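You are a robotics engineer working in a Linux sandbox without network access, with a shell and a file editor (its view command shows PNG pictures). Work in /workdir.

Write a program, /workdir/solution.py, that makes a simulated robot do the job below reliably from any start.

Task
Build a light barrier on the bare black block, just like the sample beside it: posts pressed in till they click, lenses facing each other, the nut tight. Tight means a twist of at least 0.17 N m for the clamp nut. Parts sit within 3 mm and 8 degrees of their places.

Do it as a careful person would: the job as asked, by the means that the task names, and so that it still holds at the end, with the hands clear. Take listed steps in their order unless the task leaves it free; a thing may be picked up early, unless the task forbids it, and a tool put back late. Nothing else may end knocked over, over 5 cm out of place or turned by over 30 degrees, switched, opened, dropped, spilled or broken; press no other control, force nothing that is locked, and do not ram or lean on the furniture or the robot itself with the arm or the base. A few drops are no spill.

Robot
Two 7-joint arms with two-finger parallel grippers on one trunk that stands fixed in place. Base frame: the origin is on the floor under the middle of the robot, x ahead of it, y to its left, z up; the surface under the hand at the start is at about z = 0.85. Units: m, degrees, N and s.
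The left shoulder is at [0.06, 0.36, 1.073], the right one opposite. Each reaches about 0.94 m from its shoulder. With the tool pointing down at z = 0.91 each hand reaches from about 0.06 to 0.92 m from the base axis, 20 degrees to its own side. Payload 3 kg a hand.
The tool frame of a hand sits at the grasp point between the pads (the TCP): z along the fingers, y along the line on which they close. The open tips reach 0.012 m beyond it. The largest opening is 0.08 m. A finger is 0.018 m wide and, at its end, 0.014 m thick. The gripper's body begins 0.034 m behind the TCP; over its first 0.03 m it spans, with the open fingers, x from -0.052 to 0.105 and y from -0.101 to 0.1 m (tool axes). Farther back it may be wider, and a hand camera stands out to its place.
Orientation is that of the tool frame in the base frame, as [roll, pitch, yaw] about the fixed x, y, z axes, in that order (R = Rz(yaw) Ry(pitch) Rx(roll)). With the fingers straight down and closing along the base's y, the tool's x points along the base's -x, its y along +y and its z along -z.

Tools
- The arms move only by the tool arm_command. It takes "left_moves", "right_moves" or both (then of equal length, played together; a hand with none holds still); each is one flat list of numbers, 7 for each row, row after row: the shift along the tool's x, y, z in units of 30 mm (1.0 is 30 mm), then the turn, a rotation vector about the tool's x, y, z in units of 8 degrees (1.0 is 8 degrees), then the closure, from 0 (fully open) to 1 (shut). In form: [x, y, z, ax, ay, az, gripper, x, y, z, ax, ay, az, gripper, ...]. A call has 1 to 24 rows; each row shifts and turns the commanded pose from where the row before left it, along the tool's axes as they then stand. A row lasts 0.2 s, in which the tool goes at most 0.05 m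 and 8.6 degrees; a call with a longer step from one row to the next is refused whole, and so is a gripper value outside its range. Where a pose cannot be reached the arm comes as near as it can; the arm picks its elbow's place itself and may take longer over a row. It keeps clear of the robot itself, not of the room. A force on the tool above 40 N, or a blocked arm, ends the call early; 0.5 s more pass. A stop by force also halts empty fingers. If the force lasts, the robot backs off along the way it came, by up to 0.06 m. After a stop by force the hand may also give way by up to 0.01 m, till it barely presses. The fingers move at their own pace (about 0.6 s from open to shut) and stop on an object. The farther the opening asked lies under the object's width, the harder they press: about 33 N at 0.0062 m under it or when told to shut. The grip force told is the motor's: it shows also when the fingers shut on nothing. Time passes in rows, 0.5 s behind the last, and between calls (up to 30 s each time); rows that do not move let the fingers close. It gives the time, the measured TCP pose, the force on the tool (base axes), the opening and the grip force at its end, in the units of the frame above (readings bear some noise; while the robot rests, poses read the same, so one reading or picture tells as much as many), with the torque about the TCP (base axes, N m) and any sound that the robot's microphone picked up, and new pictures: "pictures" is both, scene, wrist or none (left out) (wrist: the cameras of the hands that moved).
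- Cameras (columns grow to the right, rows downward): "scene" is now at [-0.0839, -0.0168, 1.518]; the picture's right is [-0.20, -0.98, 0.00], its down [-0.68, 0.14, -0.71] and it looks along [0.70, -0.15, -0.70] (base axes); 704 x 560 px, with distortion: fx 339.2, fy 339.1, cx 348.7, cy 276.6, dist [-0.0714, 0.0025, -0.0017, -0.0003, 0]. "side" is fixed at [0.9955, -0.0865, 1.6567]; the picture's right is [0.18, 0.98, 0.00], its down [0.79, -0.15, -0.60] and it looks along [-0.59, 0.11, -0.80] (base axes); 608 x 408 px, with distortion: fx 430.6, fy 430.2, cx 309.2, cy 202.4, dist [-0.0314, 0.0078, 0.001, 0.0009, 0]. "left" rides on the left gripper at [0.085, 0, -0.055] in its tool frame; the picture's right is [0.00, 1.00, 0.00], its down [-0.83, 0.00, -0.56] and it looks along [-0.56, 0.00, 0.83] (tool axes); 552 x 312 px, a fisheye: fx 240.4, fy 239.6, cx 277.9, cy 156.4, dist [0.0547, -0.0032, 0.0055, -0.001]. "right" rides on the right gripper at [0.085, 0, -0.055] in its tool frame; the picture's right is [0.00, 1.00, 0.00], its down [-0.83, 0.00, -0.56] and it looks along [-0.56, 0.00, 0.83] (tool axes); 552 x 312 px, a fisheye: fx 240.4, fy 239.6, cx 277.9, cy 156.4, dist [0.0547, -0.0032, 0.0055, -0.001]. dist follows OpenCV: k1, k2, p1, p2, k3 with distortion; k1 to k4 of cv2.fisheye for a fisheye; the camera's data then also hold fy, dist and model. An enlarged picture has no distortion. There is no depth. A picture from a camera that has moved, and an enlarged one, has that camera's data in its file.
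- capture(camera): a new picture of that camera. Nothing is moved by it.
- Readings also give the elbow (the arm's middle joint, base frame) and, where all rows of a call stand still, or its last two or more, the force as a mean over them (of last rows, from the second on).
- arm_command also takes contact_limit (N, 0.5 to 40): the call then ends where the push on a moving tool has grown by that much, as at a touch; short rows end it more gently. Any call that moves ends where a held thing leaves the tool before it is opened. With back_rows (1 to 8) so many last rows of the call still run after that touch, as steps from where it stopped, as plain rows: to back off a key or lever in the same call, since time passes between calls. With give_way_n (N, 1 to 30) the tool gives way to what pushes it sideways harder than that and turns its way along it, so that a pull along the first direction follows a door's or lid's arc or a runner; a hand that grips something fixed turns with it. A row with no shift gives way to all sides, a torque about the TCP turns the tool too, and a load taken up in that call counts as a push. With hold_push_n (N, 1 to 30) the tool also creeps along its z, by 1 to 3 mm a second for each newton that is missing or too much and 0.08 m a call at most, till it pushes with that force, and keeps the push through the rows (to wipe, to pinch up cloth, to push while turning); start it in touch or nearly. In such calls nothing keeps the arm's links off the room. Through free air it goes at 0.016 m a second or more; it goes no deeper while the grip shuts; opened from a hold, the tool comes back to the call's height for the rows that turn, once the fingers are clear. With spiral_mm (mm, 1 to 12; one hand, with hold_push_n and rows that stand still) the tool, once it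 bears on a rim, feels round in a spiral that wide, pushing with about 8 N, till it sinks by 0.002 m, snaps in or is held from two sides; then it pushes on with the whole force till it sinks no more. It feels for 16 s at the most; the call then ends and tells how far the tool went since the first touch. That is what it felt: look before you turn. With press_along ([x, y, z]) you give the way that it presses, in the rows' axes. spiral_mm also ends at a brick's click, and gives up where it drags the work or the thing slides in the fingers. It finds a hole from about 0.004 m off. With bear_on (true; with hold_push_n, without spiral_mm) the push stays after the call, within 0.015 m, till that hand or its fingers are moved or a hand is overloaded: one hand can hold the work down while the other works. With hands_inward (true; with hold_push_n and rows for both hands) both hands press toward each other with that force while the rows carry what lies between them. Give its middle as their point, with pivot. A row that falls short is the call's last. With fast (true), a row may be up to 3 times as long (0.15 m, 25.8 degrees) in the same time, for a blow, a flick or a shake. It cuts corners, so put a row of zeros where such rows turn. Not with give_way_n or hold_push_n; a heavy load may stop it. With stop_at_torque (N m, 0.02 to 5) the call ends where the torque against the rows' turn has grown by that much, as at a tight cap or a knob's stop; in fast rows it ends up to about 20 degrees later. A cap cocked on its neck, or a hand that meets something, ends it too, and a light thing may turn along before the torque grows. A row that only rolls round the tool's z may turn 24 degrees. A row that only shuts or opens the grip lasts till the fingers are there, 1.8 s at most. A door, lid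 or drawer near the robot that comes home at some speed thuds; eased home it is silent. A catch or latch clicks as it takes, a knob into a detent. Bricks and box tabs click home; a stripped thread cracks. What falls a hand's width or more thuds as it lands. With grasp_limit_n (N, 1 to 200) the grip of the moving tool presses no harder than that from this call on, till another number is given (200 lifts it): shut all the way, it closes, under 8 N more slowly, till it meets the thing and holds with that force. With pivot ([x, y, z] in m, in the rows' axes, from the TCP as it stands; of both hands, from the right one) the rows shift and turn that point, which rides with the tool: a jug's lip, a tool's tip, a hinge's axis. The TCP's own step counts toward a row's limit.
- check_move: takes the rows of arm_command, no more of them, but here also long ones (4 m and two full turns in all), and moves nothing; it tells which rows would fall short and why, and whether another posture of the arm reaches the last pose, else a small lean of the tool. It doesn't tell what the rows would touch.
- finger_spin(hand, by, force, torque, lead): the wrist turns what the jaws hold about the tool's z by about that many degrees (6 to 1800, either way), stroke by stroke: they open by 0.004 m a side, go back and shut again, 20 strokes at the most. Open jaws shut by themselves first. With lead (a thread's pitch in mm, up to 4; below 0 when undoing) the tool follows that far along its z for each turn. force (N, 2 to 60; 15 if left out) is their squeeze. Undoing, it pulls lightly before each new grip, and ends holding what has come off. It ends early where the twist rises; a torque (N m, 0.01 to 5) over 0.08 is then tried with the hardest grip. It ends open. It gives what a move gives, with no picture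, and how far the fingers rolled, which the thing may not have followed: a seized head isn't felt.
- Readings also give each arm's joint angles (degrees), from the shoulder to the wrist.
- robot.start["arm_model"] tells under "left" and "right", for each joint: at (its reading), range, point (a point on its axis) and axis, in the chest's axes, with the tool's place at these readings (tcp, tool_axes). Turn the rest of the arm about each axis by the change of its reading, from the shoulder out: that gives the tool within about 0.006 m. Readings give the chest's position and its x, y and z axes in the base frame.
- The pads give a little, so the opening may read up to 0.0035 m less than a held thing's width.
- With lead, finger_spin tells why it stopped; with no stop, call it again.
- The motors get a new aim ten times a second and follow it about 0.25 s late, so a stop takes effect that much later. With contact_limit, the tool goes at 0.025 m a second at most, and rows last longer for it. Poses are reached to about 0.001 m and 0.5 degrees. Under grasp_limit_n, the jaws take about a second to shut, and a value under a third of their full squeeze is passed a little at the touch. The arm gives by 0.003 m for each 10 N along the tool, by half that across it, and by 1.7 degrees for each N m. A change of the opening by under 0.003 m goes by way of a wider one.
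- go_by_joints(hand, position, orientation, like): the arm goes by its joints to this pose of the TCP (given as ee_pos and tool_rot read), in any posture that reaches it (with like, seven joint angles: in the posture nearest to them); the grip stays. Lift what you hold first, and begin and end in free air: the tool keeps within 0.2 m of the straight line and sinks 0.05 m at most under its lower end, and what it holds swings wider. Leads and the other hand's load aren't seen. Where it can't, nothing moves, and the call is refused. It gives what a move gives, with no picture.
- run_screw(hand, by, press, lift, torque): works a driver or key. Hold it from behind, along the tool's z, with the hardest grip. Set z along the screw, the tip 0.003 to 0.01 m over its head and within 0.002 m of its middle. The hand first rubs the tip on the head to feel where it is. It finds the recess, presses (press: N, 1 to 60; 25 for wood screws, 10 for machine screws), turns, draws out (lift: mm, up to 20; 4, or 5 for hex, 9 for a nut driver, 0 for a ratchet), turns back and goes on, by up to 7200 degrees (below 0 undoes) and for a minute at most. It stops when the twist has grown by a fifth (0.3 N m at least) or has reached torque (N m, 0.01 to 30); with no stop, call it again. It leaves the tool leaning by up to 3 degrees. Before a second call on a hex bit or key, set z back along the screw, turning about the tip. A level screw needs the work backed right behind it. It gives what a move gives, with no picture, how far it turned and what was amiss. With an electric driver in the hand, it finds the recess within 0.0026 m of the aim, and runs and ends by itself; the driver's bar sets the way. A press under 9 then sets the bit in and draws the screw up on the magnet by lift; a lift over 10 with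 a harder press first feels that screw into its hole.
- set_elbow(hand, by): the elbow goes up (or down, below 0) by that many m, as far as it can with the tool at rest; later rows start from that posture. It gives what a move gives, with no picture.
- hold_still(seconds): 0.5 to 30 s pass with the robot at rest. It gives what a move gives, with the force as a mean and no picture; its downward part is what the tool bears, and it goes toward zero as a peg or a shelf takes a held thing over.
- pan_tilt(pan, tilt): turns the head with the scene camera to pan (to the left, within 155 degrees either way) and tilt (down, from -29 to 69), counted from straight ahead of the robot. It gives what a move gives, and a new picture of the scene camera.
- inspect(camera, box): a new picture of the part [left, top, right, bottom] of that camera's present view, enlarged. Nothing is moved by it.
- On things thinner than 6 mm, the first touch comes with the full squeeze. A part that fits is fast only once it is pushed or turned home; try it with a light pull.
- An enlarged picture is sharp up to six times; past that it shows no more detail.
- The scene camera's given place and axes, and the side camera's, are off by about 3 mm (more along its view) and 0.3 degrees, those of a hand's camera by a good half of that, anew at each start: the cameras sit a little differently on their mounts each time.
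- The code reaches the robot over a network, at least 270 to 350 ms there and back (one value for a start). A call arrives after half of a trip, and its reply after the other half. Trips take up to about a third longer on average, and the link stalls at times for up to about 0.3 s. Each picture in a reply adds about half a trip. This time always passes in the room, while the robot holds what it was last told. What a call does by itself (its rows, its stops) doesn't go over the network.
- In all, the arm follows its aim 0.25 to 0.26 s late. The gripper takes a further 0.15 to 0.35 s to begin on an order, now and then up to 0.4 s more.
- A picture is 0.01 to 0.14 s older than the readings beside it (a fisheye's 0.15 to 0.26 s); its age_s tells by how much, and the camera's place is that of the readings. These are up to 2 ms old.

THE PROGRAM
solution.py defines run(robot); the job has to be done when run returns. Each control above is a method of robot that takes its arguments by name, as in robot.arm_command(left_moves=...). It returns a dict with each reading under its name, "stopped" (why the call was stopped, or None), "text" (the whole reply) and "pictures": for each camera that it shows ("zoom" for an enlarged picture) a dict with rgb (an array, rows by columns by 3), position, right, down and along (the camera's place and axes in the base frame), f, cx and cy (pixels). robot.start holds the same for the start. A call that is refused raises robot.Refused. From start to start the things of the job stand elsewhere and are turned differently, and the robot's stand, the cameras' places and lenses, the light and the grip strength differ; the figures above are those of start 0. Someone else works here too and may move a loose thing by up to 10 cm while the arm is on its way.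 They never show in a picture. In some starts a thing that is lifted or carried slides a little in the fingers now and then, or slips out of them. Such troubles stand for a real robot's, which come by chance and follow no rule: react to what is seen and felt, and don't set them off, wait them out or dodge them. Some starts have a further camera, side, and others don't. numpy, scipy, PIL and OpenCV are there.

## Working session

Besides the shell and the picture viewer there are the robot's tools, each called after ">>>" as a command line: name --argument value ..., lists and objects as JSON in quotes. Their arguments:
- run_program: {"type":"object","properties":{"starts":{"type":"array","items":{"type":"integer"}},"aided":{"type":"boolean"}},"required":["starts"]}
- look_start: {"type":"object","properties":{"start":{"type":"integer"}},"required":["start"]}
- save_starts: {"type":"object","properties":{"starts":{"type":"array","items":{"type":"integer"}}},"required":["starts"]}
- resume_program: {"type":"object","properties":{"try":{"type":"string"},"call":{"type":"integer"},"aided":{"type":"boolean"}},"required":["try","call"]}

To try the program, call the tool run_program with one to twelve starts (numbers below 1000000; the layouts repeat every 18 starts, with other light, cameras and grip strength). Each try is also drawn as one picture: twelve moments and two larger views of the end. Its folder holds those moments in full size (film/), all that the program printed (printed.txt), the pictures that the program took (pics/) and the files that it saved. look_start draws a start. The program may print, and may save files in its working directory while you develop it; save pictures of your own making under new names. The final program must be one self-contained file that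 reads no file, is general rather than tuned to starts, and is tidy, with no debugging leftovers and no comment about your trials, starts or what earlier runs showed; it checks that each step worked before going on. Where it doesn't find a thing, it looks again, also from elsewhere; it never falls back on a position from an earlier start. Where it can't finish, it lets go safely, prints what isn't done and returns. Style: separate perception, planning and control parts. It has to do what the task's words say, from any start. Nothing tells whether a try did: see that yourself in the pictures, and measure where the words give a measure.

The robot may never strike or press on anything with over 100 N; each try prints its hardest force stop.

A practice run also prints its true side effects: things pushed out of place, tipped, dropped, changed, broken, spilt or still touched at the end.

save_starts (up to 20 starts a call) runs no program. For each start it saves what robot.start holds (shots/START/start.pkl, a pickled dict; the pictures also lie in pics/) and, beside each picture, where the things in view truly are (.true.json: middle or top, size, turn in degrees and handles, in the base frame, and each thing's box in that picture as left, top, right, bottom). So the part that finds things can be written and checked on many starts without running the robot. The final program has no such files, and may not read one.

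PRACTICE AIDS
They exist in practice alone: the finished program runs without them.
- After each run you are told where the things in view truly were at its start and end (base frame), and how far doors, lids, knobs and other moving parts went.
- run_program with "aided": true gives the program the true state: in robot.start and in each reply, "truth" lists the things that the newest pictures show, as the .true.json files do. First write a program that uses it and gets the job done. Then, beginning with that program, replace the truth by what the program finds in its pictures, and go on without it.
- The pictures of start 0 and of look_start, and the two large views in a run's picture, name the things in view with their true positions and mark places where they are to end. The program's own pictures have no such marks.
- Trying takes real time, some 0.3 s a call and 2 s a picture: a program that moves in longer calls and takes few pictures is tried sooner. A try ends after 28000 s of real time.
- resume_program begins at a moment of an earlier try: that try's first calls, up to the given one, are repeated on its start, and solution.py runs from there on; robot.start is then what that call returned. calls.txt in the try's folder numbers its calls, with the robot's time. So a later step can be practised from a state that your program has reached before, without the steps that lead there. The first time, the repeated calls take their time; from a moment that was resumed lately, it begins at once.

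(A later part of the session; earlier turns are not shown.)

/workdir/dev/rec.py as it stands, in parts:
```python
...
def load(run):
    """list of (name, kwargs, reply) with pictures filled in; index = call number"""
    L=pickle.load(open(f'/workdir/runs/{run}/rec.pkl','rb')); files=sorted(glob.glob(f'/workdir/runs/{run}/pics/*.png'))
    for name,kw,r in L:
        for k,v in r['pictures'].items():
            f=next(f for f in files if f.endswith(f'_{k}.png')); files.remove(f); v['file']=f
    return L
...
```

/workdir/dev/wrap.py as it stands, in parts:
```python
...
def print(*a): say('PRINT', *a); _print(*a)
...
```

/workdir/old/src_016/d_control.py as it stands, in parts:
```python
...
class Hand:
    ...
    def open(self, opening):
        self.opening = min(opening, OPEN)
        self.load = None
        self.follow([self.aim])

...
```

```bash
cd /workdir && sed -n 1,300p src/e_job.py
```

```text
# ======================================================================================
# The job
# ======================================================================================

ATTEMPTS = 10
TORQUES = 4 * [0.28] + 2 * [0.25] + 2 * [0.22]    # N m: well above what is asked, and less if the pads slip


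class Scout:
    """Moves the cameras about, and keeps the world up to date with what they see."""

    def __init__(self, robot, hands):
        self.robot, self.hands = robot, hands
        self.world = World()
        self.scene = Camera(robot, 'scene')
        self.fixed_cameras = [self.scene] + [Camera(robot, name) for name in robot.start['pictures'] if name == 'side']
        self.calibrated = []
        self.busy = None

    def park(self, hand):
        if apart(hand.aim, parking_pose(hand.side)) > 10:
            hand.travel(parking_pose(hand.side), self.world.obstacles())

    def call(self, side):
        """Makes way for a hand and returns it."""
        for hand in self.hands.values():
            if hand.side != side:
                self.park(hand)
        self.busy = side
        return self.hands[side]

    def side_costs(self):
        """What it costs to use each hand: changing hands takes time."""
        return {side: int(side != self.busy) for side in self.calibrated or self.hands}

    def hand_for(self, point):
        costs = self.side_costs()
        return self.call(min(costs, key=lambda side: costs[side] + max(norm(point - SHOULDERS[side]) - 700, 0) / 30))

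    def look(self, hand, point, radius, but=None):
        """A picture from where the hand is. The part at the pose `but` does not count as being in the way."""
        picture = hand.look(point, radius)
        picture.hidden = picture.cover(hand.bodies() + self.world.opaque_parts(but), 3)
        return picture

    def view(self, hand, point, heading, height, radius, but=None):
        """A picture of a point from above, looking as nearly along `heading` as the arm can."""
        obstacles = self.world.obstacles()
        hand.travel(plan_look(hand.side, point, heading, height, obstacles), obstacles)
        return self.look(hand, point, radius, but)

    def fresh_view(self, point, earlier, height, radius, but=None):
        """A picture of a point from another side than the `earlier` ones."""
        hand = self.hand_for(point)
        return self.view(hand, point, fresh_heading(hand.side, hand.aim, point, earlier[-3:]), height, radius, but)

    def sight(self, picture, part, near, reach, ruled_out=NOWHERE):
        world = self.world
        return find_part(picture, part, near, reach, (world.block, world.sample), world.rivals(part), ruled_out)

    # ---- The whole table ----

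    def clear_view(self):
        for hand in self.hands.values():
            self.park(hand)
        self.scene.full_view = self.robot.pan_tilt(pan=0, tilt=49)['pictures']['scene']

    def overviews(self):
        """Pictures of the table, each from a new place or of a new piece of it."""
        self.clear_view()
        for camera in self.fixed_cameras:
            for area in [WORK_AREA] + quarters(WORK_AREA):
                yield camera.overview(area)
        pictures = []
        for area in 3 * quarters(WORK_AREA if self.world.block is None else around(self.world.block[:3, 3], 260)):
            pictures.append(self.fresh_view(np.append(np.mean(area, 1), TABLE), pictures[len(pictures) % 4::4], 220, 220))
            yield pictures[-1]

    def survey(self, parts, ruled_out=NOWHERE):
        """Looks over the table till the block, the sample, the holder and these parts are all found."""
        world = self.world
        ruled_out = np.concatenate([ruled_out, world.clutter[world.clutter[:, 2] > TABLE + 120]])
        for picture in self.overviews():
            self.find_bases(picture)
            for part in parts if world.block is not None else ():
                if part not in world.loose:
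                    sighting = self.sight(picture, part, world.block[:3, 3], KIT_REACH, ruled_out)
                    world.loose.update({part: sighting.pose} if sighting else {})
            if len(world.bases()) == 3 and all(part in world.loose for part in parts):
                return
        raise Trouble('some of the kit is nowhere to be seen')

    def find_bases(self, picture):
        world = self.world

        def found(pose, score):
            return pose if score > 0.5 else None

        if world.sample is None:
            world.sample = found(*search_sample(picture, WORK_AREA))
        if world.sample is not None and world.block is None:
            world.block = found(*search_block(picture, WORK_AREA, world.mounted, [world.sample]))
        if world.block is not None and world.holder is None:
            world.holder = found(*search_holder(picture, WORK_AREA, [world.sample, world.block]))

    def take_stock(self):
        """Finds the kit and the bare table, and calibrates the hands' cameras on the block."""
        world = self.world
        world.block = world.sample = world.holder = None
        world.loose.clear()
        self.clear_view()
        overview = self.scene.overview(WORK_AREA)
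        world.clutter = find_controller(overview)
        self.survey(COLOURED_PARTS)
        known = world.opaque_parts() + [carry(pose, corners_of(body)) for pose, body, *_ in world.bases()]
        world.clutter = np.concatenate([world.clutter, find_cables(overview, known)])
        world.bare_table = find_bare_table(overview, [carry(pose, part.hull) for part, pose in world.loose.items()])
        from_afar = fit_block([overview], world.block).pose
        self.calibrated = [side for side in ('right', 'left') if self.calibrate(self.call(side))]
        if not self.calibrated:
            raise Trouble('the block does not show clearly')
        if apart(from_afar, world.block) < 25:
            world.shift_rough_places((world.block - from_afar)[:3, 3])
            self.scene.shift += (world.block - from_afar)[:3, 3]

    # ---- The block, the sample and the holder ----

    def block_views(self, hand, reach):
        """Yields (picture, fit) for views from several sides in which the block shows clearly."""
        world = self.world
        for wind, height in ((-85, 95), (5, 75), (95, 115), (45, 100), (-45, 120), (-125, 85)):
            middle = carry(world.block, (0, 0, 35))
            try:
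                picture = self.view(hand, middle, heading_at(hand.side, middle, wind), height + reach - 40, reach + 50)
            except NoView:
                continue
            fit = locate_block(picture, around(middle, reach), world.mounted, [world.sample])
            if fit.share > 0.4 and fit.matched > 35:
                world.block = fit.pose
                yield picture, fit

    def calibrate(self, hand):
        """Finds how the hand's camera sits, from three views of the block. Returns whether that worked."""
        views = list(itertools.islice(self.block_views(hand, 40), 3))
        if len(views) < 3:
            return False
        pictures = [picture for picture, _ in views]
        mount = fit_camera_mount(pictures, [fit.pose for _, fit in views])
        if mount.share < 0.4:
            return False
        hand.camera.correction = hand.camera.correction @ mount.pose
        for picture in pictures:
            picture.camera = picture.camera @ mount.pose
        self.world.block = fit_block(pictures, self.world.block).pose
        return True

    def examine_block(self, hand):
        """Measures the block from where the hand is, or searches for it if it is not where it was."""
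        world = self.world
        middle = carry(world.block, (0, 0, 35))
        sight = (hand.pose @ CAMERA_MOUNT)[:3, 3] - middle
        if sight[2] < 0.45 * norm(sight):   # too flat a view to go by
            return
        fit = fit_block([self.look(hand, middle, 80)], world.block, (3, 2, 1.2, 0.7))
        if fit.share < 0.35:
            if next(self.block_views(hand, 120), None) is None:
                raise Trouble('the block is not where it was')
        elif fit.matched >= 25:
            world.block = fit.pose

    def examine_sample(self):
        """Reads from the sample what is to be built."""
        world = self.world
        middle = carry(world.sample, (0, 0, 70))
        for turn in (90, 40, 140, 0, 180):
            picture = self.view(self.hand_for(middle), middle, yaw_of(world.sample) + turn, 90, 100)
            picture.hidden[:] = 0
            reading = read_sample(picture, search_sample(picture, around(middle, 30))[0])
            if reading:
                world.sample, world.design = reading
                return
        raise Trouble('the sample does not show clearly')

    def examine_holder(self):
        world = self.world
        pictures = []
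        for attempt in range(6):
            middle = carry(world.holder, (0, 0, 10))
            pictures.append(self.fresh_view(middle, pictures, 110, 80))
            rough, score = search_holder(pictures[-1], around(middle, 30))
            fit = fit_holder(pictures[-1], nearest(world.holder, (rough, rough @ frame(yaw=180))))
            if score > 0.45 and fit.share > 0.35:
                world.holder = fit.pose
                return
            if attempt % 2:
                self.seek_holder()
        raise Trouble('the post holder does not show clearly')

    def seek_holder(self):
        world = self.world
        for picture in self.overviews():
            pose, score = search_holder(picture, around(world.holder[:3, 3], 150), [world.sample, world.block])
            if score > 0.5:
                world.holder = nearest(world.holder, (pose, pose @ frame(yaw=180)))
                return

    # ---- The loose parts ----

    def sources_of(self, part):
        """The exact poses at which such a part can be had."""
        world = self.world
        if part is not POST:
            return [self.examine_part(part)]
        if POST in world.loose:
            return [self.examine_post()]
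        self.examine_holder()
        return [world.holder @ seat for seat in world.stocked]

    def examine_part(self, part):
        """Measures a coloured part from several sides, till it is clear how it lies."""
        world = self.world
        pictures, sightings, ruled_out, misses = [], [], NOWHERE, 0
        for _ in range(12):
            if part not in world.loose:
                self.survey([part], ruled_out)
            middle = part.middle(world.loose[part])
            height, radius = (75, 60) if sightings else (115, 100)
            pictures.append(self.fresh_view(middle, pictures, height, radius, world.loose[part]))
            sighting = self.sight(pictures[-1], part, middle, radius)
            misses = 0 if sighting else misses + 1
            if sighting:
                sightings = sightings[-2:] + [sighting]
                fit = locate_part(sightings, part) if len(sightings) > 1 else None
                agreed = fit is not None and fit.share > (0.6 if len(sightings) == 2 else 0.45)
                pose = orient_part([seen.picture for seen in sightings], part, fit.pose) if agreed else None
                world.loose[part] = pose if pose is not None else fit.pose if agreed else sighting.pose
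                self.note_neighbours(pictures[-1], part, middle)
                if pose is not None:
                    return pose
            elif misses == 2:
                del world.loose[part]
                sightings, ruled_out, misses = [], np.vstack([ruled_out, middle]), 0
        raise Trouble(f'the {part.name} does not show clearly')

    def note_neighbours(self, picture, part, near):
        """Brings the poses of the other coloured parts in a picture up to date."""
        world = self.world
        picture = copy.copy(picture)
        picture.hidden = np.zeros_like(picture.hidden)
        for other in [other for other in world.loose if other not in (part, POST)]:
            sighting = self.sight(picture, other, near, 130)
            fit = sighting and fit_part([picture], other, sighting.pose)
            if fit and fit.share > 0.7:
                world.loose[other] = fit.pose

    def examine_post(self):
        """Finds a post that is out of the holder, first where it should be and then round about."""
        world = self.world
        guess = np.append(POST.middle(world.loose[POST])[:2], TABLE + 20)
        for near in [guess, guess, *ring(*guess, 130, 5)]:
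            try:
                pose, score = self.seek_post(near, 115, 100, 110)
                if score > 0.7 * POST_SHOWS:
                    pose, score = self.seek_post(POST.middle(pose), 85, 60, 20)
            except NoView:
                continue
            if score > POST_SHOWS:
                world.loose[POST] = POST.settled(pose)
                return world.loose[POST]
        raise Trouble('a post is nowhere to be seen')

    def seek_post(self, near, height, radius, reach):
        """The best pose for a post in three views of a place, and how clearly it shows."""
        world = self.world
        solids = [carry(pose, corners_of(box)) for pose, _, fittings, _ in world.bases() for box in fittings]
        solids += [carry(pose, part.hull) for part, pose in world.placed(but=world.loose[POST])]
        solids.append(carry(world.sample, corners_of(BLOCK)))
        edges = np.concatenate([carry(pose, edges_of(body)) for pose, body, *_ in world.bases()])
        pictures = []
        for _ in range(3):
            picture = self.fresh_view(near, pictures, height, radius)
            scale = picture.scale(near)
            picture.hidden |= picture.cover(solids, 3 + scale) | picture.trace(edges, 6 + 2.5 * scale)
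            pictures.append(picture)
        return locate_post(pictures, near, reach)

    def recheck(self, hand, part, source):
        """The pose of a part that the hand is about to take, if it has not been moved."""
        world = self.world
        if part not in world.loose:
            fit = fit_holder(self.look(hand, carry(world.holder, (0, 0, 10)), 60), world.holder)
            if fit.share < 0.25 or fit.share > 0.6 and apart(fit.pose, world.holder) > 4:
                raise Trouble('the post holder is not where it was')
            if fit.share > 0.6:
                source, world.holder = fit.pose @ inv(world.holder) @ source, fit.pose
        elif part is not POST:
            fit = fit_part([hand.look(part.middle(source), 45)], part, source)
            if fit.share < 0.35 or apart(fit.pose, source) > 4:
```

```bash
cd /workdir && sed -n 300,560p src/e_job.py
```

```text
            if fit.share < 0.35 or apart(fit.pose, source) > 4:
                raise Trouble(f'the {part.name} is not where it was')
            source = world.loose[part] = fit.pose
        return source

    def examine_load(self, hand):
        """Notes it if a coloured part has slid or swung in the fingers."""
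        part, held = hand.load
        if part is not POST:
            believed = hand.pose @ held
            picture = hand.look(part.middle(believed), 0.5 * norm(np.ptp(part.hull, axis=0)) + 12)
            fit = fit_held(picture, part, hand.pose, believed)
            if fit.share > 0.5 and (norm(part.middle(fit.pose) - part.middle(believed)) > 1.1
                                    or twist(fit.pose, believed) > 2):
                hand.load = part, inv(hand.pose) @ fit.pose

    def height_above(self, hand, part, seat):
        """How far above a seat on the block a coloured part stands, or infinite if it does not show there."""
        pose = self.world.block @ seat
        picture = self.look(hand, part.middle(pose), 45, pose)
        fit = fit_part([picture], part, pose, SCREWING)
        return fit.values[2] if fit.share > 0.4 else np.inf


class Builder:
    """Takes the parts to the block, one after the other."""

    def __init__(self, robot):
        self.hands = {side: Hand(robot, side) for side in SHOULDERS}
        self.scout = Scout(robot, self.hands)
        self.world = self.scout.world
        self.tight = False

    def build(self):
        self.persist(self.scout.take_stock)
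        self.persist(self.scout.examine_sample)
        self.persist(self.scout.examine_holder)
        for part, seat in self.world.design:
            self.persist(self.mount, part, seat)
            if part is NUT:
                self.persist(self.run_nut_down)
        self.persist(self.tighten_nut)

    def persist(self, step, *arguments):
        for attempts_left in reversed(range(ATTEMPTS)):
            try:
                self.free_hands()
                return step(*arguments)
            except Trouble as trouble:
                if not attempts_left:
                    raise
                print(f'Trying again: {trouble}.')

    def free_hands(self):
        """Lays down what a hand still holds, and notes where a part has fallen."""
        for hand in self.hands.values():
            if hand.load:
                spot = plan_put_down(hand.side, hand.aim, hand.load, hand.width, self.world)
                self.set_down(hand, hand.load[0].resting(hand.pose @ hand.load[1]) if spot is None else spot)
            if hand.lost:
                part, pose = hand.lost
                self.world.loose[part], hand.lost = part.resting(pose), None
            if hand.opening == 0:
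                hand.release()

    def finish(self):
        """Lets go of everything, takes the hands away and returns what is not done."""
        for step in (self.free_hands, self.free_hands, *[self.scout.clear_view] * 2):
            with contextlib.suppress(Trouble):
                step()
        missing = [part.name for part, seat in self.world.design
                   if not any(seat is done for _, done in self.world.mounted)]
        return [f'the {name} is not in its place' for name in missing] + ['the nut is not tight'] * (not self.tight)

    # ---- Taking a part to its seat ----

    def mount(self, part, seat):
        world, scout = self.world, self.scout
        rest = raised(seat, THREAD_LENGTH * (part is NUT))
        for _ in range(5):
            sources = scout.sources_of(part)
            if part is not POST and sits_in(part, inv(world.block) @ sources[0], rest, 1.5):
                world.take(part, sources[0])
                break
            transfer = plan_step(part, sources, world.block @ rest, world, scout.side_costs())
            hand = scout.call(transfer.side)
            self.pick(hand, part, transfer)
            if transfer.final:
                self.insert(hand, part, transfer)
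                break
            self.lift(hand)
            self.set_down(hand, transfer.target)
        else:
            raise Trouble(f'the {part.name} cannot be held in a way that suits its seat')
        world.mounted.append((part, seat))

    def pick(self, hand, part, transfer):
        world, grasp, source = self.world, transfer.grasp, transfer.source
        tool, place = source @ grasp.in_part, transfer.target @ grasp.in_part
        world.mishaps.append(tool)      # till the part is in the fingers
        hand.opening = min(grasp.width + FINGER_ROOM, OPEN)
        tips = TABLE + headroom(tool, hand_boxes(hand.opening)[:4])
        hand.travel(backed_off(tool, carry(source, part.hull)[:, 2].max() + 15 - tips), world.obstacles())
        if not hand.can_reach([tool, raised(tool, 50), raised(place, 50), place]):
            raise Trouble(f'the {hand.side} arm cannot take the {part.name} that way')
        source = self.scout.recheck(hand, part, source)
        if not hand.feel_to(backed_off(source @ grasp.in_part, 2)):
            raise Trouble(f'the fingers met something on their way to the {part.name}')
        source = self.scout.recheck(hand, part, source)
        hand.settle(source @ grasp.in_part, 0.5)
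        hand.shut()
        least = grasp.width if grasp.square else np.ptp(part.corners, axis=0).min()
        if not least - 3 < hand.width < grasp.width + 2:
            raise Trouble(f'the fingers did not close on the {part.name}')
        x, _, z = carry(inv(hand.pose), (source @ grasp.in_part)[:3, 3])
        hand.load = part, frame(x, 0, z) @ inv(grasp.in_part)
        world.take(part, source)
        world.mishaps.pop()

    def lift(self, hand):
        """Lifts the part in the hand clear. If it is caught, it stays where it is."""
        part, held = hand.load
        clear = raised(hand.aim, 25)
        if not (hand.feel_to(clear) or hand.feel_to(clear)):    # a first stop may only be a push that ends
            self.world.loose[part] = hand.pose @ held
            hand.release()
            raise Trouble(f'the {part.name} is caught')

    def set_down(self, hand, spot):
        part, held = hand.load
        hand.travel(raised(spot, 15) @ inv(held), self.world.obstacles())
        self.scout.examine_load(hand)
        if awkwardness(hand.side, spot @ inv(hand.load[1]), hand.width, self.world.obstacles(), 0) < np.inf:
            held = hand.load[1]
        hand.feel_to(raised(spot, -2) @ inv(held))
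        self.world.loose[part] = part.resting(spot)
        hand.release()
        hand.withdraw()

    def insert(self, hand, part, transfer):
        """Puts the part in the hand into its seat, lets go and checks that it sits there."""
        world = self.world
        seat, source = inv(world.block) @ transfer.target, inv(world.block) @ transfer.source
        engaged = sits_in(part, source, seat, ENTRY[part] - 1)
        hand.snapped = False
        for spiral in (2, 2, 4, 6):
            if not engaged:
                self.lift(hand)
                self.approach(hand, part, seat, transfer.target @ transfer.grasp.in_part)
            if self.press_home(hand, part, seat, spiral):
                break
            engaged = False
        else:
            self.lift(hand)
            raise Trouble(f'the {part.name} does not go into its seat')
        hand.release()
        if part is not POST:
            world.loose[part] = world.block @ seat
        hand.withdraw()
        if part is not POST:
            if abs(self.scout.height_above(hand, part, seat)) > 2.5:
                raise Trouble(f'the {part.name} is not seen in its seat')
            del world.loose[part]

    def approach(self, hand, part, seat, planned):
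        """Brings the part in the hand to just above the place where it begins to engage."""
        world = self.world

        def above(height):
            return raised(world.block @ seat, height) @ inv(hand.load[1])

        hand.travel(above(ENTRY[part] + 18), world.obstacles())
        self.scout.examine_block(hand)
        self.scout.examine_load(hand)
        if ((apart(above(0), planned) > 6 or twist(above(0), planned) > 4)
                and awkwardness(hand.side, above(0), hand.width - 2, world.obstacles(), 0) == np.inf):
            raise Trouble(f'the {part.name} has to be taken hold of anew')
        if apart(hand.aim, above(ENTRY[part] + 18)) > 10:
            hand.travel(above(ENTRY[part] + 18), world.obstacles())
        height = ENTRY[part] + 2.5
        if not hand.feel_to(above(height)):
            height += hand.pose[2, 3] - above(height)[2, 3] + 2.5
        self.scout.examine_load(hand)
        hand.settle(above(height), 0.4)

    def press_home(self, hand, part, seat, spiral):
        """Presses the part in the hand down. Returns whether it is home; a post tells that by its click."""
        def height():
            return (inv(self.world.block @ seat) @ hand.pose @ hand.load[1])[2, 3]

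        if not (part is POST and hand.snapped):
            hand.press(6, spiral)
        if part is POST:
            if not hand.snapped and height() < ENTRY[POST]:
                hand.press(20)
            return hand.snapped
        self.scout.examine_load(hand)
        return abs(height()) < 2

    # ---- Turning the nut ----

    def reach_nut(self, stroke):
        """Brings open fingers round the nut. Returns the hand and the pose at which its strokes begin."""
        world = self.world
        side, start = plan_nut_grip(stroke, world, self.scout.side_costs())
        hand = self.scout.call(side)
        hand.opening = NUT_WIDTH + 10
        hand.travel(raised(start, 35), world.obstacles())
        before = world.block
        self.scout.examine_block(hand)
        start = frame(*((world.block - before) @ NUT_SEAT)[:3, 3]) @ start
        if apart(hand.aim, raised(start, 35)) > 5 or not hand.feel_to(start):
            raise Trouble('the fingers did not get round the nut')
        return hand, start

    @staticmethod
    def grip_nut(hand, start, force):
        """Turns back to the beginning of a stroke and takes hold of the nut."""
        turned = (heading_of(start) - heading_of(hand.aim) + 30) % 360 - 30
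        if turned > 1:
            hand.roll(-turned, 24)
        hand.settle(start, 0.5)
        hand.shut(force)
        if abs(hand.width - NUT_WIDTH) > 3:
            raise Trouble('the fingers did not close on the nut')

    def run_nut_down(self):
        """Spins the nut down its thread with a light grip, till it meets the strap."""
        hand, start = self.reach_nut(240)
        for stroke in range(14):
            self.grip_nut(hand, start, 8)
            free = hand.twist_against(0.08, 240, 20) == np.inf
            hand.release(10)
            if (not free or stroke > 8) and abs(self.scout.height_above(hand, NUT, NUT_SEAT)) < 1:
                hand.withdraw()
                return
        raise Trouble('the nut does not go down')

    def tighten_nut(self):
        """Turns the nut with the hardest grip, till a fresh grip meets the torque almost at once."""
        hand, start = self.reach_nut(36)
        for torque in TORQUES:
            self.grip_nut(hand, start, 200)
            self.tight = hand.twist_against(torque, 36, 2) < 12
            hand.release(10)
            if self.tight:
                hand.withdraw()
                return
        raise Trouble('the nut does not get tight')


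def run(robot):
    builder = Builder(robot)
    try:
        builder.build()
    except (Trouble, robot.Refused) as trouble:
        print(f'Giving up: {trouble}.')
    undone = builder.finish()
    print(f'Not done: {"; ".join(undone)}.' if undone else 'The light barrier is built.')
```

```bash
cd /workdir/dev && cat off.py | head -60; cat rec.py; cat ev.py; ls ../runs | tail -12
```

```text
import sys,time,glob,re,pickle; sys.path.insert(0,'/workdir/dev')
from rec import load,fill
exec(''.join(open(f'/workdir/src/{n}.py').read() for n in __import__('os').environ.get('SRC','a_kit b_see c_plan d_control e_job').split()))
np.set_printoptions(precision=2,suppress=True,linewidth=200)
TNAME = {AMPLIFIER: 'fibre amplifier', STRAP: 'clamp strap', NUT: 'clamp nut', SENDER: 'sender head', RECEIVER: 'receiver head', POST: 'acrylic post'}
def tool_at(L,i,side):
    while f'{side}_ee_pos' not in L[i][2]: i-=1
    r=L[i][2]; return frame(*1000*np.array(r[f'{side}_ee_pos']),*r[f'{side}_tool_rot'][::-1]), 1000*r[f'{side}_grip_width']
def shift_of(L,side):
    return (tool_at(L,0,side)[0]@CAMERA_MOUNT-Camera.given_pose(L[0][2]['pictures'][side]))[:3,3]
def pic(L,i,corr=np.eye(4),white=None):
    side=L[i][1]['camera']; d=fill(L[i][2])['pictures']['zoom']
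    sh=shift_of(L,side) if side in SHOULDERS else np.zeros(3)
    return Picture(d,frame(*sh)@Camera.given_pose(d)@corr,table_colour(d['rgb']) if white is None else white)
def truth(L,i,name):
    return [t for t in L[i][2].get('truth') or [] if t['name']==name and 'centre' in t]
def tpose(t): return frame(t['centre'][0]*1e3,t['centre'][1]*1e3,850,t['yaw'])
if 'SHOULDERS' not in globals(): SHOULDERS={'left':0,'right':0}; CAMERA_MOUNT=frame(85, 0, -55, yaw=90, roll=-34.235)
import sys,pickle,glob,json,cv2,numpy as np
def load(run):
    """list of (name, kwargs, reply) with pictures filled in; index = call number"""
    L=pickle.load(open(f'/workdir/runs/{run}/rec.pkl','rb')); files=sorted(glob.glob(f'/workdir/runs/{run}/pics/*.png'))
    for name,kw,r in L:
        for k,v in r['pictures'].items():
            f=next(f for f in files if f.endswith(f'_{k}.png')); files.remove(f); v['file']=f
    return L
def fill(r):
    for v in r['pictures'].values():
        if 'rgb' not in v: v['rgb']=cv2.imread(v['file'])[...,::-1].copy()
    return r
if __name__=='__main__':
    L=load(sys.argv[1])
    if sys.argv[2]=='pic':
        from mont import mont
        mont([next(iter(L[int(i)][2]['pictures'].values()))['file'] for i in sys.argv[4:]],'/workdir/pics/a.png',int(sys.argv[3]),1600)
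    else:
        for i in range(int(sys.argv[2]),min(int(sys.argv[3])+1,len(L))):
            n,kw,r=L[i]; s=next((k[:-6] for k in kw if k.endswith('_moves')),None)
            if s: print(i,len(kw[s+'_moves'])//7,{k:v for k,v in kw.items() if 'moves' not in k},r['t'],r[s+'_ee_pos'],r[s+'_tool_rot'],r[s+'_ft_force'],r[s+'_grip_width'],r[s+'_joint angles'],[l[:260] for l in r['text'].split('\n') if not l.startswith(('t:','left_','right_','chest','head pan'))])
            else: print(i,n,kw)
import sys,re,glob,numpy as np
for f in sum((sorted(glob.glob(f'runs/{a}*/log.txt'),key=lambda p:int(re.search(r'start(\d+)',p)[1])) for a in sys.argv[1:]),[]):
    out=[]; part=''; last=0
    for l in open(f):
        m=re.match(r'\s*([\d.]+) #(\d+) (.*)',l)
        if not m: continue
        n,l=m[2],m[3]
        if l.startswith('plan_step'):
            w=l.split(); i=w.index('cost'); part=w[i-2][:3] if w[i-2]!='head' else w[1][:3]; last=0
            out.append(f'|{part}{w[i-1][0].upper()}'+(f' l{w[i+3]}' if w[i+3] not in('0','-0') else '')+(f' t{w[i+5]}' if abs(int(w[i+3]))!=int(w[i+5]) else '')+(' rel' if 'RELAY' in l else ''))
        elif l.startswith('examine_load') and 'true-off [' in l:
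            v=np.array(l.split('true-off [')[1].split(']')[0].split(),float); t=int((re.search(r'tilt (\d+)',l) or [0,0])[1])
            if abs(np.linalg.norm(v)+t/2-last)>1.8: out.append(f'#{n} off({np.hypot(*v[:2]):.1f},{v[2]:.1f},t{t})'); last=np.linalg.norm(v)+t/2
        elif 'left the tool' in l: out.append(f'#{n} DROP')
        elif l.startswith('TROUBLE'): out.append(f'#{n} <{l[8:70]}>')
        elif l.startswith('press'): out.append('p'+('S' if 'True' in l else '')+re.search(r'z ([-\d.]+)',l)[1])
        elif l.startswith('twist_against 0.2'): out.append('T'+l.split()[1][2:]+':'+l.split()[3])
        elif l.startswith('SIMDROP'): out.append(f'#{n} SIM')
        elif 'Traceback' in l: out.append('CRASH')
        elif l.startswith('PRINT') and 'again' not in l: out.append(l[6:60])
    print(f.split('/')[1],' '.join(out))
017_start9
018_start0
019_start1
019_start4
020_start10
020_start15
020_start16
020_start2
020_start3
020_start4
020_start6
020_start9
```

```bash
cd /workdir/dev && cat > t_q.py <<'E'
import pickle,sys,numpy as np
np.set_printoptions(precision=0,suppress=True,linewidth=200)
for s in sys.argv[1:]:
    L=pickle.load(open(f'../runs/{s}/rec.pkl','rb'))
    for side in ('left','right'):
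        last=None;out=[]
        for i,(n,kw,r) in enumerate(L):
            q=r.get(f'{side}_joint angles')
            if q is None: continue
            q=np.array(q)
            if last is None or np.abs(q-last)[:3].max()>30:
                out.append(f'#{i}:{q[:3].round().astype(int).tolist()}'.replace(' ','')); last=q
        print(s,side,' '.join(out))
E
python3 t_q.py 020_start2 020_start3 020_start16 020_start10 020_start9
```

```text
020_start2 left #0:[-1,-20,5] #14:[38,-3,-11] #20:[25,-36,-3] #22:[36,24,-8] #24:[50,-21,2] #51:[45,12,-1] #114:[13,5,17] #170:[-20,-47,5] #195:[7,25,25] #214:[-10,13,59] #234:[-41,6,46] #267:[-11,28,46] #275:[-6,-22,42] #282:[-25,-47,9]
020_start2 right #0:[24,-6,6] #2:[9,-49,-17] #7:[54,26,-6] #13:[47,-67,-39] #171:[46,35,-11] #194:[18,-51,-23] #283:[52,15,4] #351:[-16,-46,2]
020_start3 left #0:[6,-1,0] #1:[-2,-47,-8] #14:[36,11,-7] #22:[38,-60,-35] #195:[83,28,-41] #241:[48,-67,-40] #244:[136,-54,-102] #264:[43,-64,-37]
020_start3 right #0:[5,-6,6] #2:[-3,-47,-8] #7:[36,26,6] #13:[35,-58,-34] #23:[70,29,-48] #68:[55,31,-14] #97:[44,-65,-38] #100:[134,-12,-95] #104:[136,-62,-100] #193:[55,-70,-42]
020_start16 left #0:[19,0,5] #1:[4,-48,-13] #14:[47,20,-10] #20:[77,-12,-44] #22:[48,-67,-39]
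020_start16 right #0:[5,-28,5] #7:[36,15,-2] #13:[42,-63,-37] #23:[161,-52,-120] #34:[152,-17,-109] #46:[142,-64,-89] #93:[141,-34,-121] #130:[128,-70,-94] #134:[56,-74,-42]
020_start10 left #0:[7,3,4] #1:[-2,-47,-8] #14:[34,9,-10] #22:[37,51,-16] #24:[46,18,-4] #54:[65,33,-37] #181:[31,18,-9] #192:[36,51,-13] #194:[19,-52,-24]
020_start10 right #0:[20,-11,5] #2:[6,-48,-15] #7:[46,32,-3] #11:[74,37,-40] #13:[53,-70,-41] #195:[30,47,-7] #219:[37,62,-38] #231:[39,41,3] #247:[64,31,-41] #257:[41,24,-8] #264:[66,31,-40] #278:[35,25,7] #641:[0,-48,-10]
020_start9 left #0:[-3,-8,0] #1:[-7,-46,-5] #14:[21,22,0] #20:[42,-3,-32] #22:[30,51,-8] #24:[38,-1,-15] #54:[13,-50,-20] #189:[31,45,-7] #257:[28,2,2] #321:[20,-52,-24]
020_start9 right #0:[8,-17,10] #2:[-2,-47,-9] #7:[34,49,10] #13:[33,-57,-32] #55:[49,45,-35] #86:[80,38,-49] #112:[42,47,-7] #118:[63,57,-42] #120:[42,49,-6] #127:[63,57,-42] #129:[43,49,-7] #136:[64,58,-44] #138:[42,50,-6] #142:[63,57,-42] #144:[42,49,-7] #151:[63,57,-43] #153:[42,49,-6] #156:[64,58,-44] #158:[43,50,-8] #165:[63,58,-44] #167:[43,49,-8] #173:[63,57,-43] #175:[41,49,-5] #178:[64,58,-44] #180:[42,49,-7] #188:[30,-56,-31]
```

```bash
cd /workdir && cp solution.py old/sol_020_dev.py && cat > solution.py <<'E'
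import numpy as np
def run(robot):
    def show(tag, r, s):
        print(tag, r['t'], r[s+'_ee_pos'], r[s+'_tool_rot'], r[s+'_joint angles'], r.get('stopped'), [l[:200] for l in r['text'].split('\n') if not l.startswith(('t:','left_','right_','chest','head pan'))])
    r = robot.hold_still(seconds=0.5); show('0', r, 'right')
    p = r['right_ee_pos']
    try:
        r = robot.go_by_joints(hand='right', position=[0.6, -0.2, 1.09], orientation=[180, 0, 180], like=[16, 10, 0, 100, 0, 70, 16]); show('1', r, 'right')
        r = robot.arm_command(right_moves=[0,0,0,0,0,0,0]); show('1b', r, 'right')
        r = robot.arm_command(right_moves=[0,0,1,0,0,0,0]); show('1c', r, 'right')
        r = robot.go_by_joints(hand='right', position=[0.36, -0.43, 1.15], orientation=[180, 0, 180], like=[-13, -45, 0, 130, 0, 70, -13]); show('2', r, 'right')
        r = robot.go_by_joints(hand='right', position=[0.6, -0.2, 1.09], orientation=[180, 0, 90], like=[16, 10, 0, 100, 0, 70, 106]); show('3', r, 'right')
        r = robot.go_by_joints(hand='right', position=[0.36, -0.43, 1.15], orientation=[180, 0, 180], like=[-13, -45, 0, 130, 0, 70, -13]); show('2', r, 'right')
        r = robot.go_by_joints(hand='left', position=[0.6, 0.2, 1.09], orientation=[180, 0, 180], like=[16, 10, 0, 100, 0, 70, 16]); show('4', r, 'left')
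        r = robot.go_by_joints(hand='left', position=[0.6, 0.2, 1.09], orientation=[180, 0, 180], like=[16, 10, 0, 100, 0, 70, 16]); show('5', r, 'left')
    except robot.Refused as e:
        print('refused', e)
E
cat runs/020_start16/calls.txt | sed -n 20,26p | cut -c1-150
```

```text
20 47.9 s arm_command
21 48.3 s inspect
22 51.8 s arm_command
23 55.5 s arm_command
24 55.9 s inspect
25 58.8 s arm_command
26 59.2 s inspect
```

>>> resume_program --try "020_start16" --call 23

```text
start 16: the program ran to its end; ended at 81 s after 9 calls; force stops 0; side effects: none; picture: runs/021_start16/film.png
truly, at the start (base frame, m): barrier block middle [0.563, -0.03, 0.884], turned -146.0 degrees; sender head middle [0.443, -0.083, 0.86], turned 180.0 degrees; receiver head middle [0.552, -0.16, 0.86], turned -110.0 degrees; fibre amplifier middle [0.436, -0.012, 0.859], turned 141.0 degrees; clamp strap middle [0.596, -0.241, 0.854], turned 120.0 degrees; acrylic post middle [0.7, -0.063, 0.888], turned -52.0 degrees; acrylic post middle [0.73, -0.101, 0.888], turned -52.0 degrees; clamp nut middle [0.631, -0.15, 0.857], turned -18.0 degrees; controller power switch middle [0.735, 0.311, 0.973], turned to 18.0 degrees (shut -18.0, open 18.0); sample barrier middle [0.459, 0.104, 0.9], turned -58.0 degrees; zero button middle [0.802, 0.237, 0.959], slid to -0.0 (shut 0.0, open 0.003); gate cable plug middle [0.688, 0.243, 0.878], turned -45.0 degrees; seat cable plug middle [0.736, 0.195, 0.878], turned -45.0 degrees; bulb test button middle [0.848, 0.191, 0.959], slid to -0.0 (shut 0.0, open 0.003); holder cable plug middle [0.784, 0.148, 0.878], turned -45.0 degrees; post holder middle [0.715, -0.082, 0.86], turned -52.0 degrees
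truly, at the end (base frame, m): barrier block middle [0.563, -0.03, 0.884], turned -146.0 degrees; sender head middle [0.443, -0.083, 0.86], turned 180.0 degrees; receiver head middle [0.552, -0.16, 0.86], turned -110.0 degrees; fibre amplifier middle [0.436, -0.012, 0.859], turned 141.0 degrees; clamp strap middle [0.596, -0.241, 0.854], turned 120.0 degrees; acrylic post middle [0.7, -0.063, 0.888], turned -52.0 degrees; acrylic post middle [0.73, -0.101, 0.888], turned -52.0 degrees; clamp nut middle [0.631, -0.15, 0.857], turned -18.0 degrees; controller power switch middle [0.735, 0.311, 0.973], turned to 18.0 degrees (shut -18.0, open 18.0); gate cable plug middle [0.688, 0.243, 0.878], turned -45.0 degrees; zero button middle [0.802, 0.237, 0.959], slid to -0.0 (shut 0.0, open 0.003); seat cable plug middle [0.736, 0.195, 0.878], turned -45.0 degrees; sample barrier middle [0.459, 0.104, 0.9], turned -58.0 degrees; bulb test button middle [0.848, 0.191, 0.959], slid to -0.0 (shut 0.0, open 0.003); holder cable plug middle [0.784, 0.148, 0.878], turned -45.0 degrees; post holder middle [0.715, -0.082, 0.86], turned -52.0 degrees
truly, parts that move: controller power switch turns from -18 (shut) to 18 (open) degrees: 18 at the start, 18 to 18 on the way, 18 at the end; zero button slides from 0 (shut) to 3 (open) mm: -0 at the start, -0 to -0 on the way, -0 at the end; bulb test button slides from 0 (shut) to 3 (open) mm: -0 at the start, -0 to -0 on the way, -0 at the end
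0 57.6 [0.713, -0.0831, 0.9702] [179.9, -0.1, -112.1] [161.4, -51.6, -119.8, 82.0, -45.4, 72.7, -22.3] None []
1 63.6 [0.6001, -0.1996, 1.09] [-179.9, -0.1, -180.0] [28.7, 2.0, -12.3, 113.2, 0.4, 64.9, 16.3] None []
1b 64.6 [0.6001, -0.1997, 1.0899] [-179.9, -0.1, -180.0] [28.7, 2.0, -12.3, 113.3, 0.4, 64.9, 16.3] None ["right joints allow a turn about the tool's z of: [100.0, -220.0]"]
1c 65.7 [0.5994, -0.1996, 1.0606] [-179.9, -0.1, -180.0] [28.5, 3.3, -12.1, 116.1, 0.7, 60.8, 16.1] None ["right joints allow a turn about the tool's z of: [100.0, -220.0]"]
2 68.4 [0.3598, -0.4299, 1.15] [-179.9, 0.2, -179.9] [-28.6, -47.9, 11.7, 147.6, 8.8, 79.5, -22.4] None []
3 72.5 [0.6004, -0.1995, 1.0899] [-180.0, -0.1, 89.9] [18.4, 1.9, -1.9, 113.4, 0.1, 64.7, 106.6] None []
2 76.6 [0.3596, -0.43, 1.1499] [179.9, 0.1, -179.7] [-28.3, -47.7, 11.4, 147.6, 8.7, 79.6, -22.5] None []
4 79.7 [0.6001, 0.1998, 1.0899] [-179.9, 0.0, -179.8] [20.9, 1.9, -4.4, 113.4, 0.3, 64.7, 16.5] None []
5 80.8 [0.5999, 0.1999, 1.0902] [-179.9, 0.0, -179.8] [20.9, 1.8, -4.5, 113.4, 0.3, 64.7, 16.5] None []
```

```bash
cd /workdir && for s in 2 4 6 9 15; do echo == $s; grep -h "twist_against" runs/020_start$s/log.txt | cut -c1-110 | tail -14; done; echo == 10; grep -h "twist_against 0.[12]" runs/020_start10/log.txt | cut -c1-100 | head -34
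```

```text
== 2
 193.7 #105 twist_against 0.08 -> inf wind -140 w23.6 nut [(0.918, -123.0)]
 211.0 #114 twist_against 0.08 -> inf wind -140 w23.9 nut [(0.918, -123.0)]
 227.3 #123 twist_against 0.08 -> inf wind -141 w23.1 nut [(0.918, -123.0)]
 240.2 #129 twist_against 0.08 -> inf wind -141 w23.0 nut [(0.918, -123.0)]
 251.8 #134 twist_against 0.08 -> inf wind -141 w22.8 nut [(0.918, -123.0)]
 263.2 #139 twist_against 0.08 -> inf wind -141 w23.1 nut [(0.918, -123.0)]
 275.5 #145 twist_against 0.08 -> inf wind -141 w23.2 nut [(0.918, -123.0)]
 288.0 #151 twist_against 0.08 -> inf wind -140 w23.1 nut [(0.918, -123.0)]
 303.4 #160 twist_against 0.08 -> inf wind -140 w23.3 nut [(0.918, -123.0)]
 311.8 #164 twist_against 0.08 -> 15 wind 85 w22.9 nut [(0.918, -123.0)]
 628.6 #339 twist_against 0.28 -> 14 wind -76 w22.8 nut [(0.912, -125.0)]
 640.1 #348 twist_against 0.28 -> 7 wind -83 w22.3 nut [(0.912, -125.0)]
== 4
 257.5 #132 twist_against 0.08 -> inf wind 120 w23.2 nut [(0.918, -29.0)]
 268.5 #137 twist_against 0.08 -> inf wind 120 w23.0 nut [(0.918, -29.0)]
 283.9 #146 twist_against 0.08 -> inf wind 120 w23.0 nut [(0.918, -29.0)]
 297.4 #153 twist_against 0.08 -> inf wind 120 w23.3 nut [(0.918, -29.0)]
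 308.8 #159 twist_against 0.08 -> inf wind 121 w22.9 nut [(0.918, -29.0)]
 323.4 #168 twist_against 0.08 -> inf wind 120 w23.2 nut [(0.918, -29.0)]
 334.6 #174 twist_against 0.08 -> inf wind 120 w23.0 nut [(0.918, -29.0)]
 346.7 #180 twist_against 0.08 -> inf wind 120 w23.0 nut [(0.918, -29.0)]
 361.8 #189 twist_against 0.08 -> inf wind 121 w23.5 nut [(0.918, -29.0)]
 374.3 #198 twist_against 0.08 -> 6 wind -114 w23.2 nut [(0.918, -29.0)]
 568.1 #315 twist_against 0.28 -> inf wind 105 w22.7 nut [(0.912, -31.0)]
 579.1 #323 twist_against 0.28 -> 10 wind 80 w23.0 nut [(0.912, -31.0)]
== 6
 336.8 #150 twist_against 0.08 -> inf wind 121 w23.3 nut [(0.918, -162.0)]
 347.7 #155 twist_against 0.08 -> inf wind 120 w23.2 nut [(0.918, -162.0)]
 360.0 #161 twist_against 0.08 -> inf wind 121 w22.9 nut [(0.918, -162.0)]
 372.1 #167 twist_against 0.08 -> inf wind 120 w22.9 nut [(0.918, -162.0)]
 387.8 #176 twist_against 0.08 -> inf wind 121 w23.3 nut [(0.918, -162.0)]
 399.1 #181 twist_against 0.08 -> inf wind 121 w23.1 nut [(0.918, -162.0)]
 411.8 #190 twist_against 0.08 -> 19 wind -101 w23.3 nut [(0.918, -162.0)]
 590.8 #305 twist_against 0.28 -> 19 wind -81 w22.8 nut [(0.912, -161.0)]
 597.8 #309 twist_against 0.28 -> 16 wind -84 w22.2 nut [(0.912, -161.0)]
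 605.4 #313 twist_against 0.28 -> 17 wind -83 w22.6 nut [(0.912, -161.0)]
 613.0 #317 twist_against 0.28 -> 18 wind -82 w22.5 nut [(0.912, -161.0)]
 620.1 #321 twist_against 0.25 -> 16 wind -84 w22.4 nut [(0.912, -161.0)]
 630.5 #328 twist_against 0.25 -> 17 wind -83 w22.5 nut [(0.912, -161.0)]
 638.7 #335 twist_against 0.22 -> 1 wind -98 w22.9 nut [(0.912, -161.0)]
== 9
 209.6 #118 twist_against 0.08 -> inf wind 121 w23.0 nut [(0.918, -40.0)]
 225.2 #127 twist_against 0.08 -> inf wind 120 w23.1 nut [(0.918, -40.0)]
 241.0 #136 twist_against 0.08 -> inf wind 121 w23.5 nut [(0.918, -40.0)]
 253.3 #142 twist_against 0.08 -> inf wind 121 w23.1 nut [(0.918, -40.0)]
 268.3 #151 twist_against 0.08 -> inf wind 120 w23.0 nut [(0.918, -40.0)]
 279.2 #156 twist_against 0.08 -> inf wind 120 w23.1 nut [(0.918, -40.0)]
 294.4 #165 twist_against 0.08 -> inf wind 120 w23.2 nut [(0.918, -40.0)]
 308.9 #173 twist_against 0.08 -> inf wind 121 w23.2 nut [(0.918, -40.0)]
 319.7 #178 twist_against 0.08 -> inf wind 121 w23.3 nut [(0.918, -40.0)]
 328.0 #182 twist_against 0.08 -> 20 wind -100 w23.1 nut [(0.918, -40.0)]
 583.0 #311 twist_against 0.28 -> 25 wind 55 w22.6 nut [(0.912, -39.0)]
 591.8 #318 twist_against 0.28 -> 1 wind 79 w23.1 nut [(0.912, -39.0)]
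== 15
 250.6 #119 twist_against 0.08 -> inf wind -141 w23.2 nut [(0.918, 73.0)]
 261.3 #123 twist_against 0.08 -> inf wind -140 w23.0 nut [(0.918, 73.0)]
 273.5 #128 twist_against 0.08 -> inf wind -140 w23.2 nut [(0.918, 73.0)]
 284.4 #133 twist_against 0.08 -> inf wind -141 w23.0 nut [(0.918, 73.0)]
 300.8 #142 twist_against 0.08 -> inf wind -140 w22.8 nut [(0.918, 73.0)]
 313.6 #147 twist_against 0.08 -> inf wind -141 w23.2 nut [(0.918, 73.0)]
 328.6 #155 twist_against 0.08 -> inf wind -140 w23.2 nut [(0.918, 73.0)]
 344.8 #164 twist_against 0.08 -> inf wind -140 w22.9 nut [(0.918, 73.0)]
 361.0 #173 twist_against 0.08 -> inf wind -140 w23.2 nut [(0.918, 73.0)]
 371.4 #178 twist_against 0.08 -> 59 wind 40 w23.1 nut [(0.918, 73.0)]
 607.0 #311 twist_against 0.28 -> 13 wind 77 w23.0 nut [(0.912, 12.0)]
 613.2 #315 twist_against 0.28 -> 5 wind 85 w22.5 nut [(0.912, 12.0)]
== 10
 542.0 #298 twist_against 0.28 -> inf wind 26 w22.8 nut [(0.912, 6.0)]
 557.6 #307 twist_against 0.28 -> inf wind 26 w22.8 nut [(0.912, 6.0)]
 569.8 #313 twist_against 0.28 -> inf wind 26 w22.8 nut [(0.912, 6.0)]
 580.1 #318 twist_against 0.28 -> inf wind 26 w22.8 nut [(0.912, 6.0)]
 593.1 #327 twist_against 0.25 -> 15 wind 5 w22.7 nut [(0.912, 6.0)]
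 605.0 #336 twist_against 0.25 -> 15 wind 5 w22.7 nut [(0.912, 6.0)]
 613.0 #341 twist_against 0.22 -> 15 wind 4 w23.0 nut [(0.912, 6.0)]
 621.6 #346 twist_against 0.22 -> 15 wind 5 w23.0 nut [(0.912, 6.0)]
 635.2 #352 twist_against 0.28 -> inf wind 26 w22.9 nut [(0.912, -18.0)]
 645.5 #357 twist_against 0.28 -> inf wind 26 w22.9 nut [(0.912, -18.0)]
 655.9 #362 twist_against 0.28 -> inf wind 26 w23.3 nut [(0.912, -18.0)]
 667.1 #367 twist_against 0.28 -> inf wind 26 w23.1 nut [(0.912, -18.0)]
 677.5 #372 twist_against 0.25 -> inf wind 26 w23.3 nut [(0.912, -18.0)]
 687.8 #376 twist_against 0.25 -> inf wind 26 w23.3 nut [(0.912, -18.0)]
 696.1 #380 twist_against 0.22 -> 18 wind 8 w22.8 nut [(0.912, -18.0)]
 706.4 #387 twist_against 0.22 -> 18 wind 8 w22.6 nut [(0.912, -18.0)]
 720.9 #393 twist_against 0.28 -> inf wind 26 w23.2 nut [(0.912, -21.0)]
 732.8 #399 twist_against 0.28 -> inf wind 26 w23.2 nut [(0.912, -21.0)]
 743.5 #404 twist_against 0.28 -> inf wind 25 w23.2 nut [(0.912, -21.0)]
 752.9 #408 twist_against 0.28 -> inf wind 26 w23.2 nut [(0.912, -21.0)]
 761.5 #412 twist_against 0.25 -> 21 wind 11 w22.6 nut [(0.912, -21.0)]
 776.8 #421 twist_against 0.25 -> inf wind 26 w23.7 nut [(0.912, -21.0)]
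 784.9 #425 twist_against 0.22 -> 21 wind 11 w22.8 nut [(0.912, -21.0)]
 794.5 #431 twist_against 0.22 -> 20 wind 11 w22.8 nut [(0.912, -21.0)]
 808.4 #437 twist_against 0.28 -> inf wind 26 w23.1 nut [(0.912, -24.0)]
 821.2 #444 twist_against 0.28 -> inf wind 26 w23.3 nut [(0.912, -24.0)]
 831.0 #448 twist_against 0.28 -> inf wind 26 w23.4 nut [(0.912, -24.0)]
 841.6 #453 twist_against 0.28 -> inf wind 26 w23.2 nut [(0.912, -24.0)]
 856.4 #462 twist_against 0.25 -> inf wind 26 w23.2 nut [(0.912, -24.0)]
 871.7 #471 twist_against 0.25 -> inf wind 26 w23.5 nut [(0.912, -24.0)]
 884.4 #479 twist_against 0.22 -> 24 wind 14 w22.7 nut [(0.912, -24.0)]
 895.8 #486 twist_against 0.22 -> 25 wind 15 w23.0 nut [(0.912, -24.0)]
 914.9 #497 twist_against 0.28 -> inf wind 26 w23.2 nut [(0.912, -27.0)]
 925.5 #502 twist_against 0.28 -> inf wind 26 w23.2 nut [(0.912, -27.0)]
```

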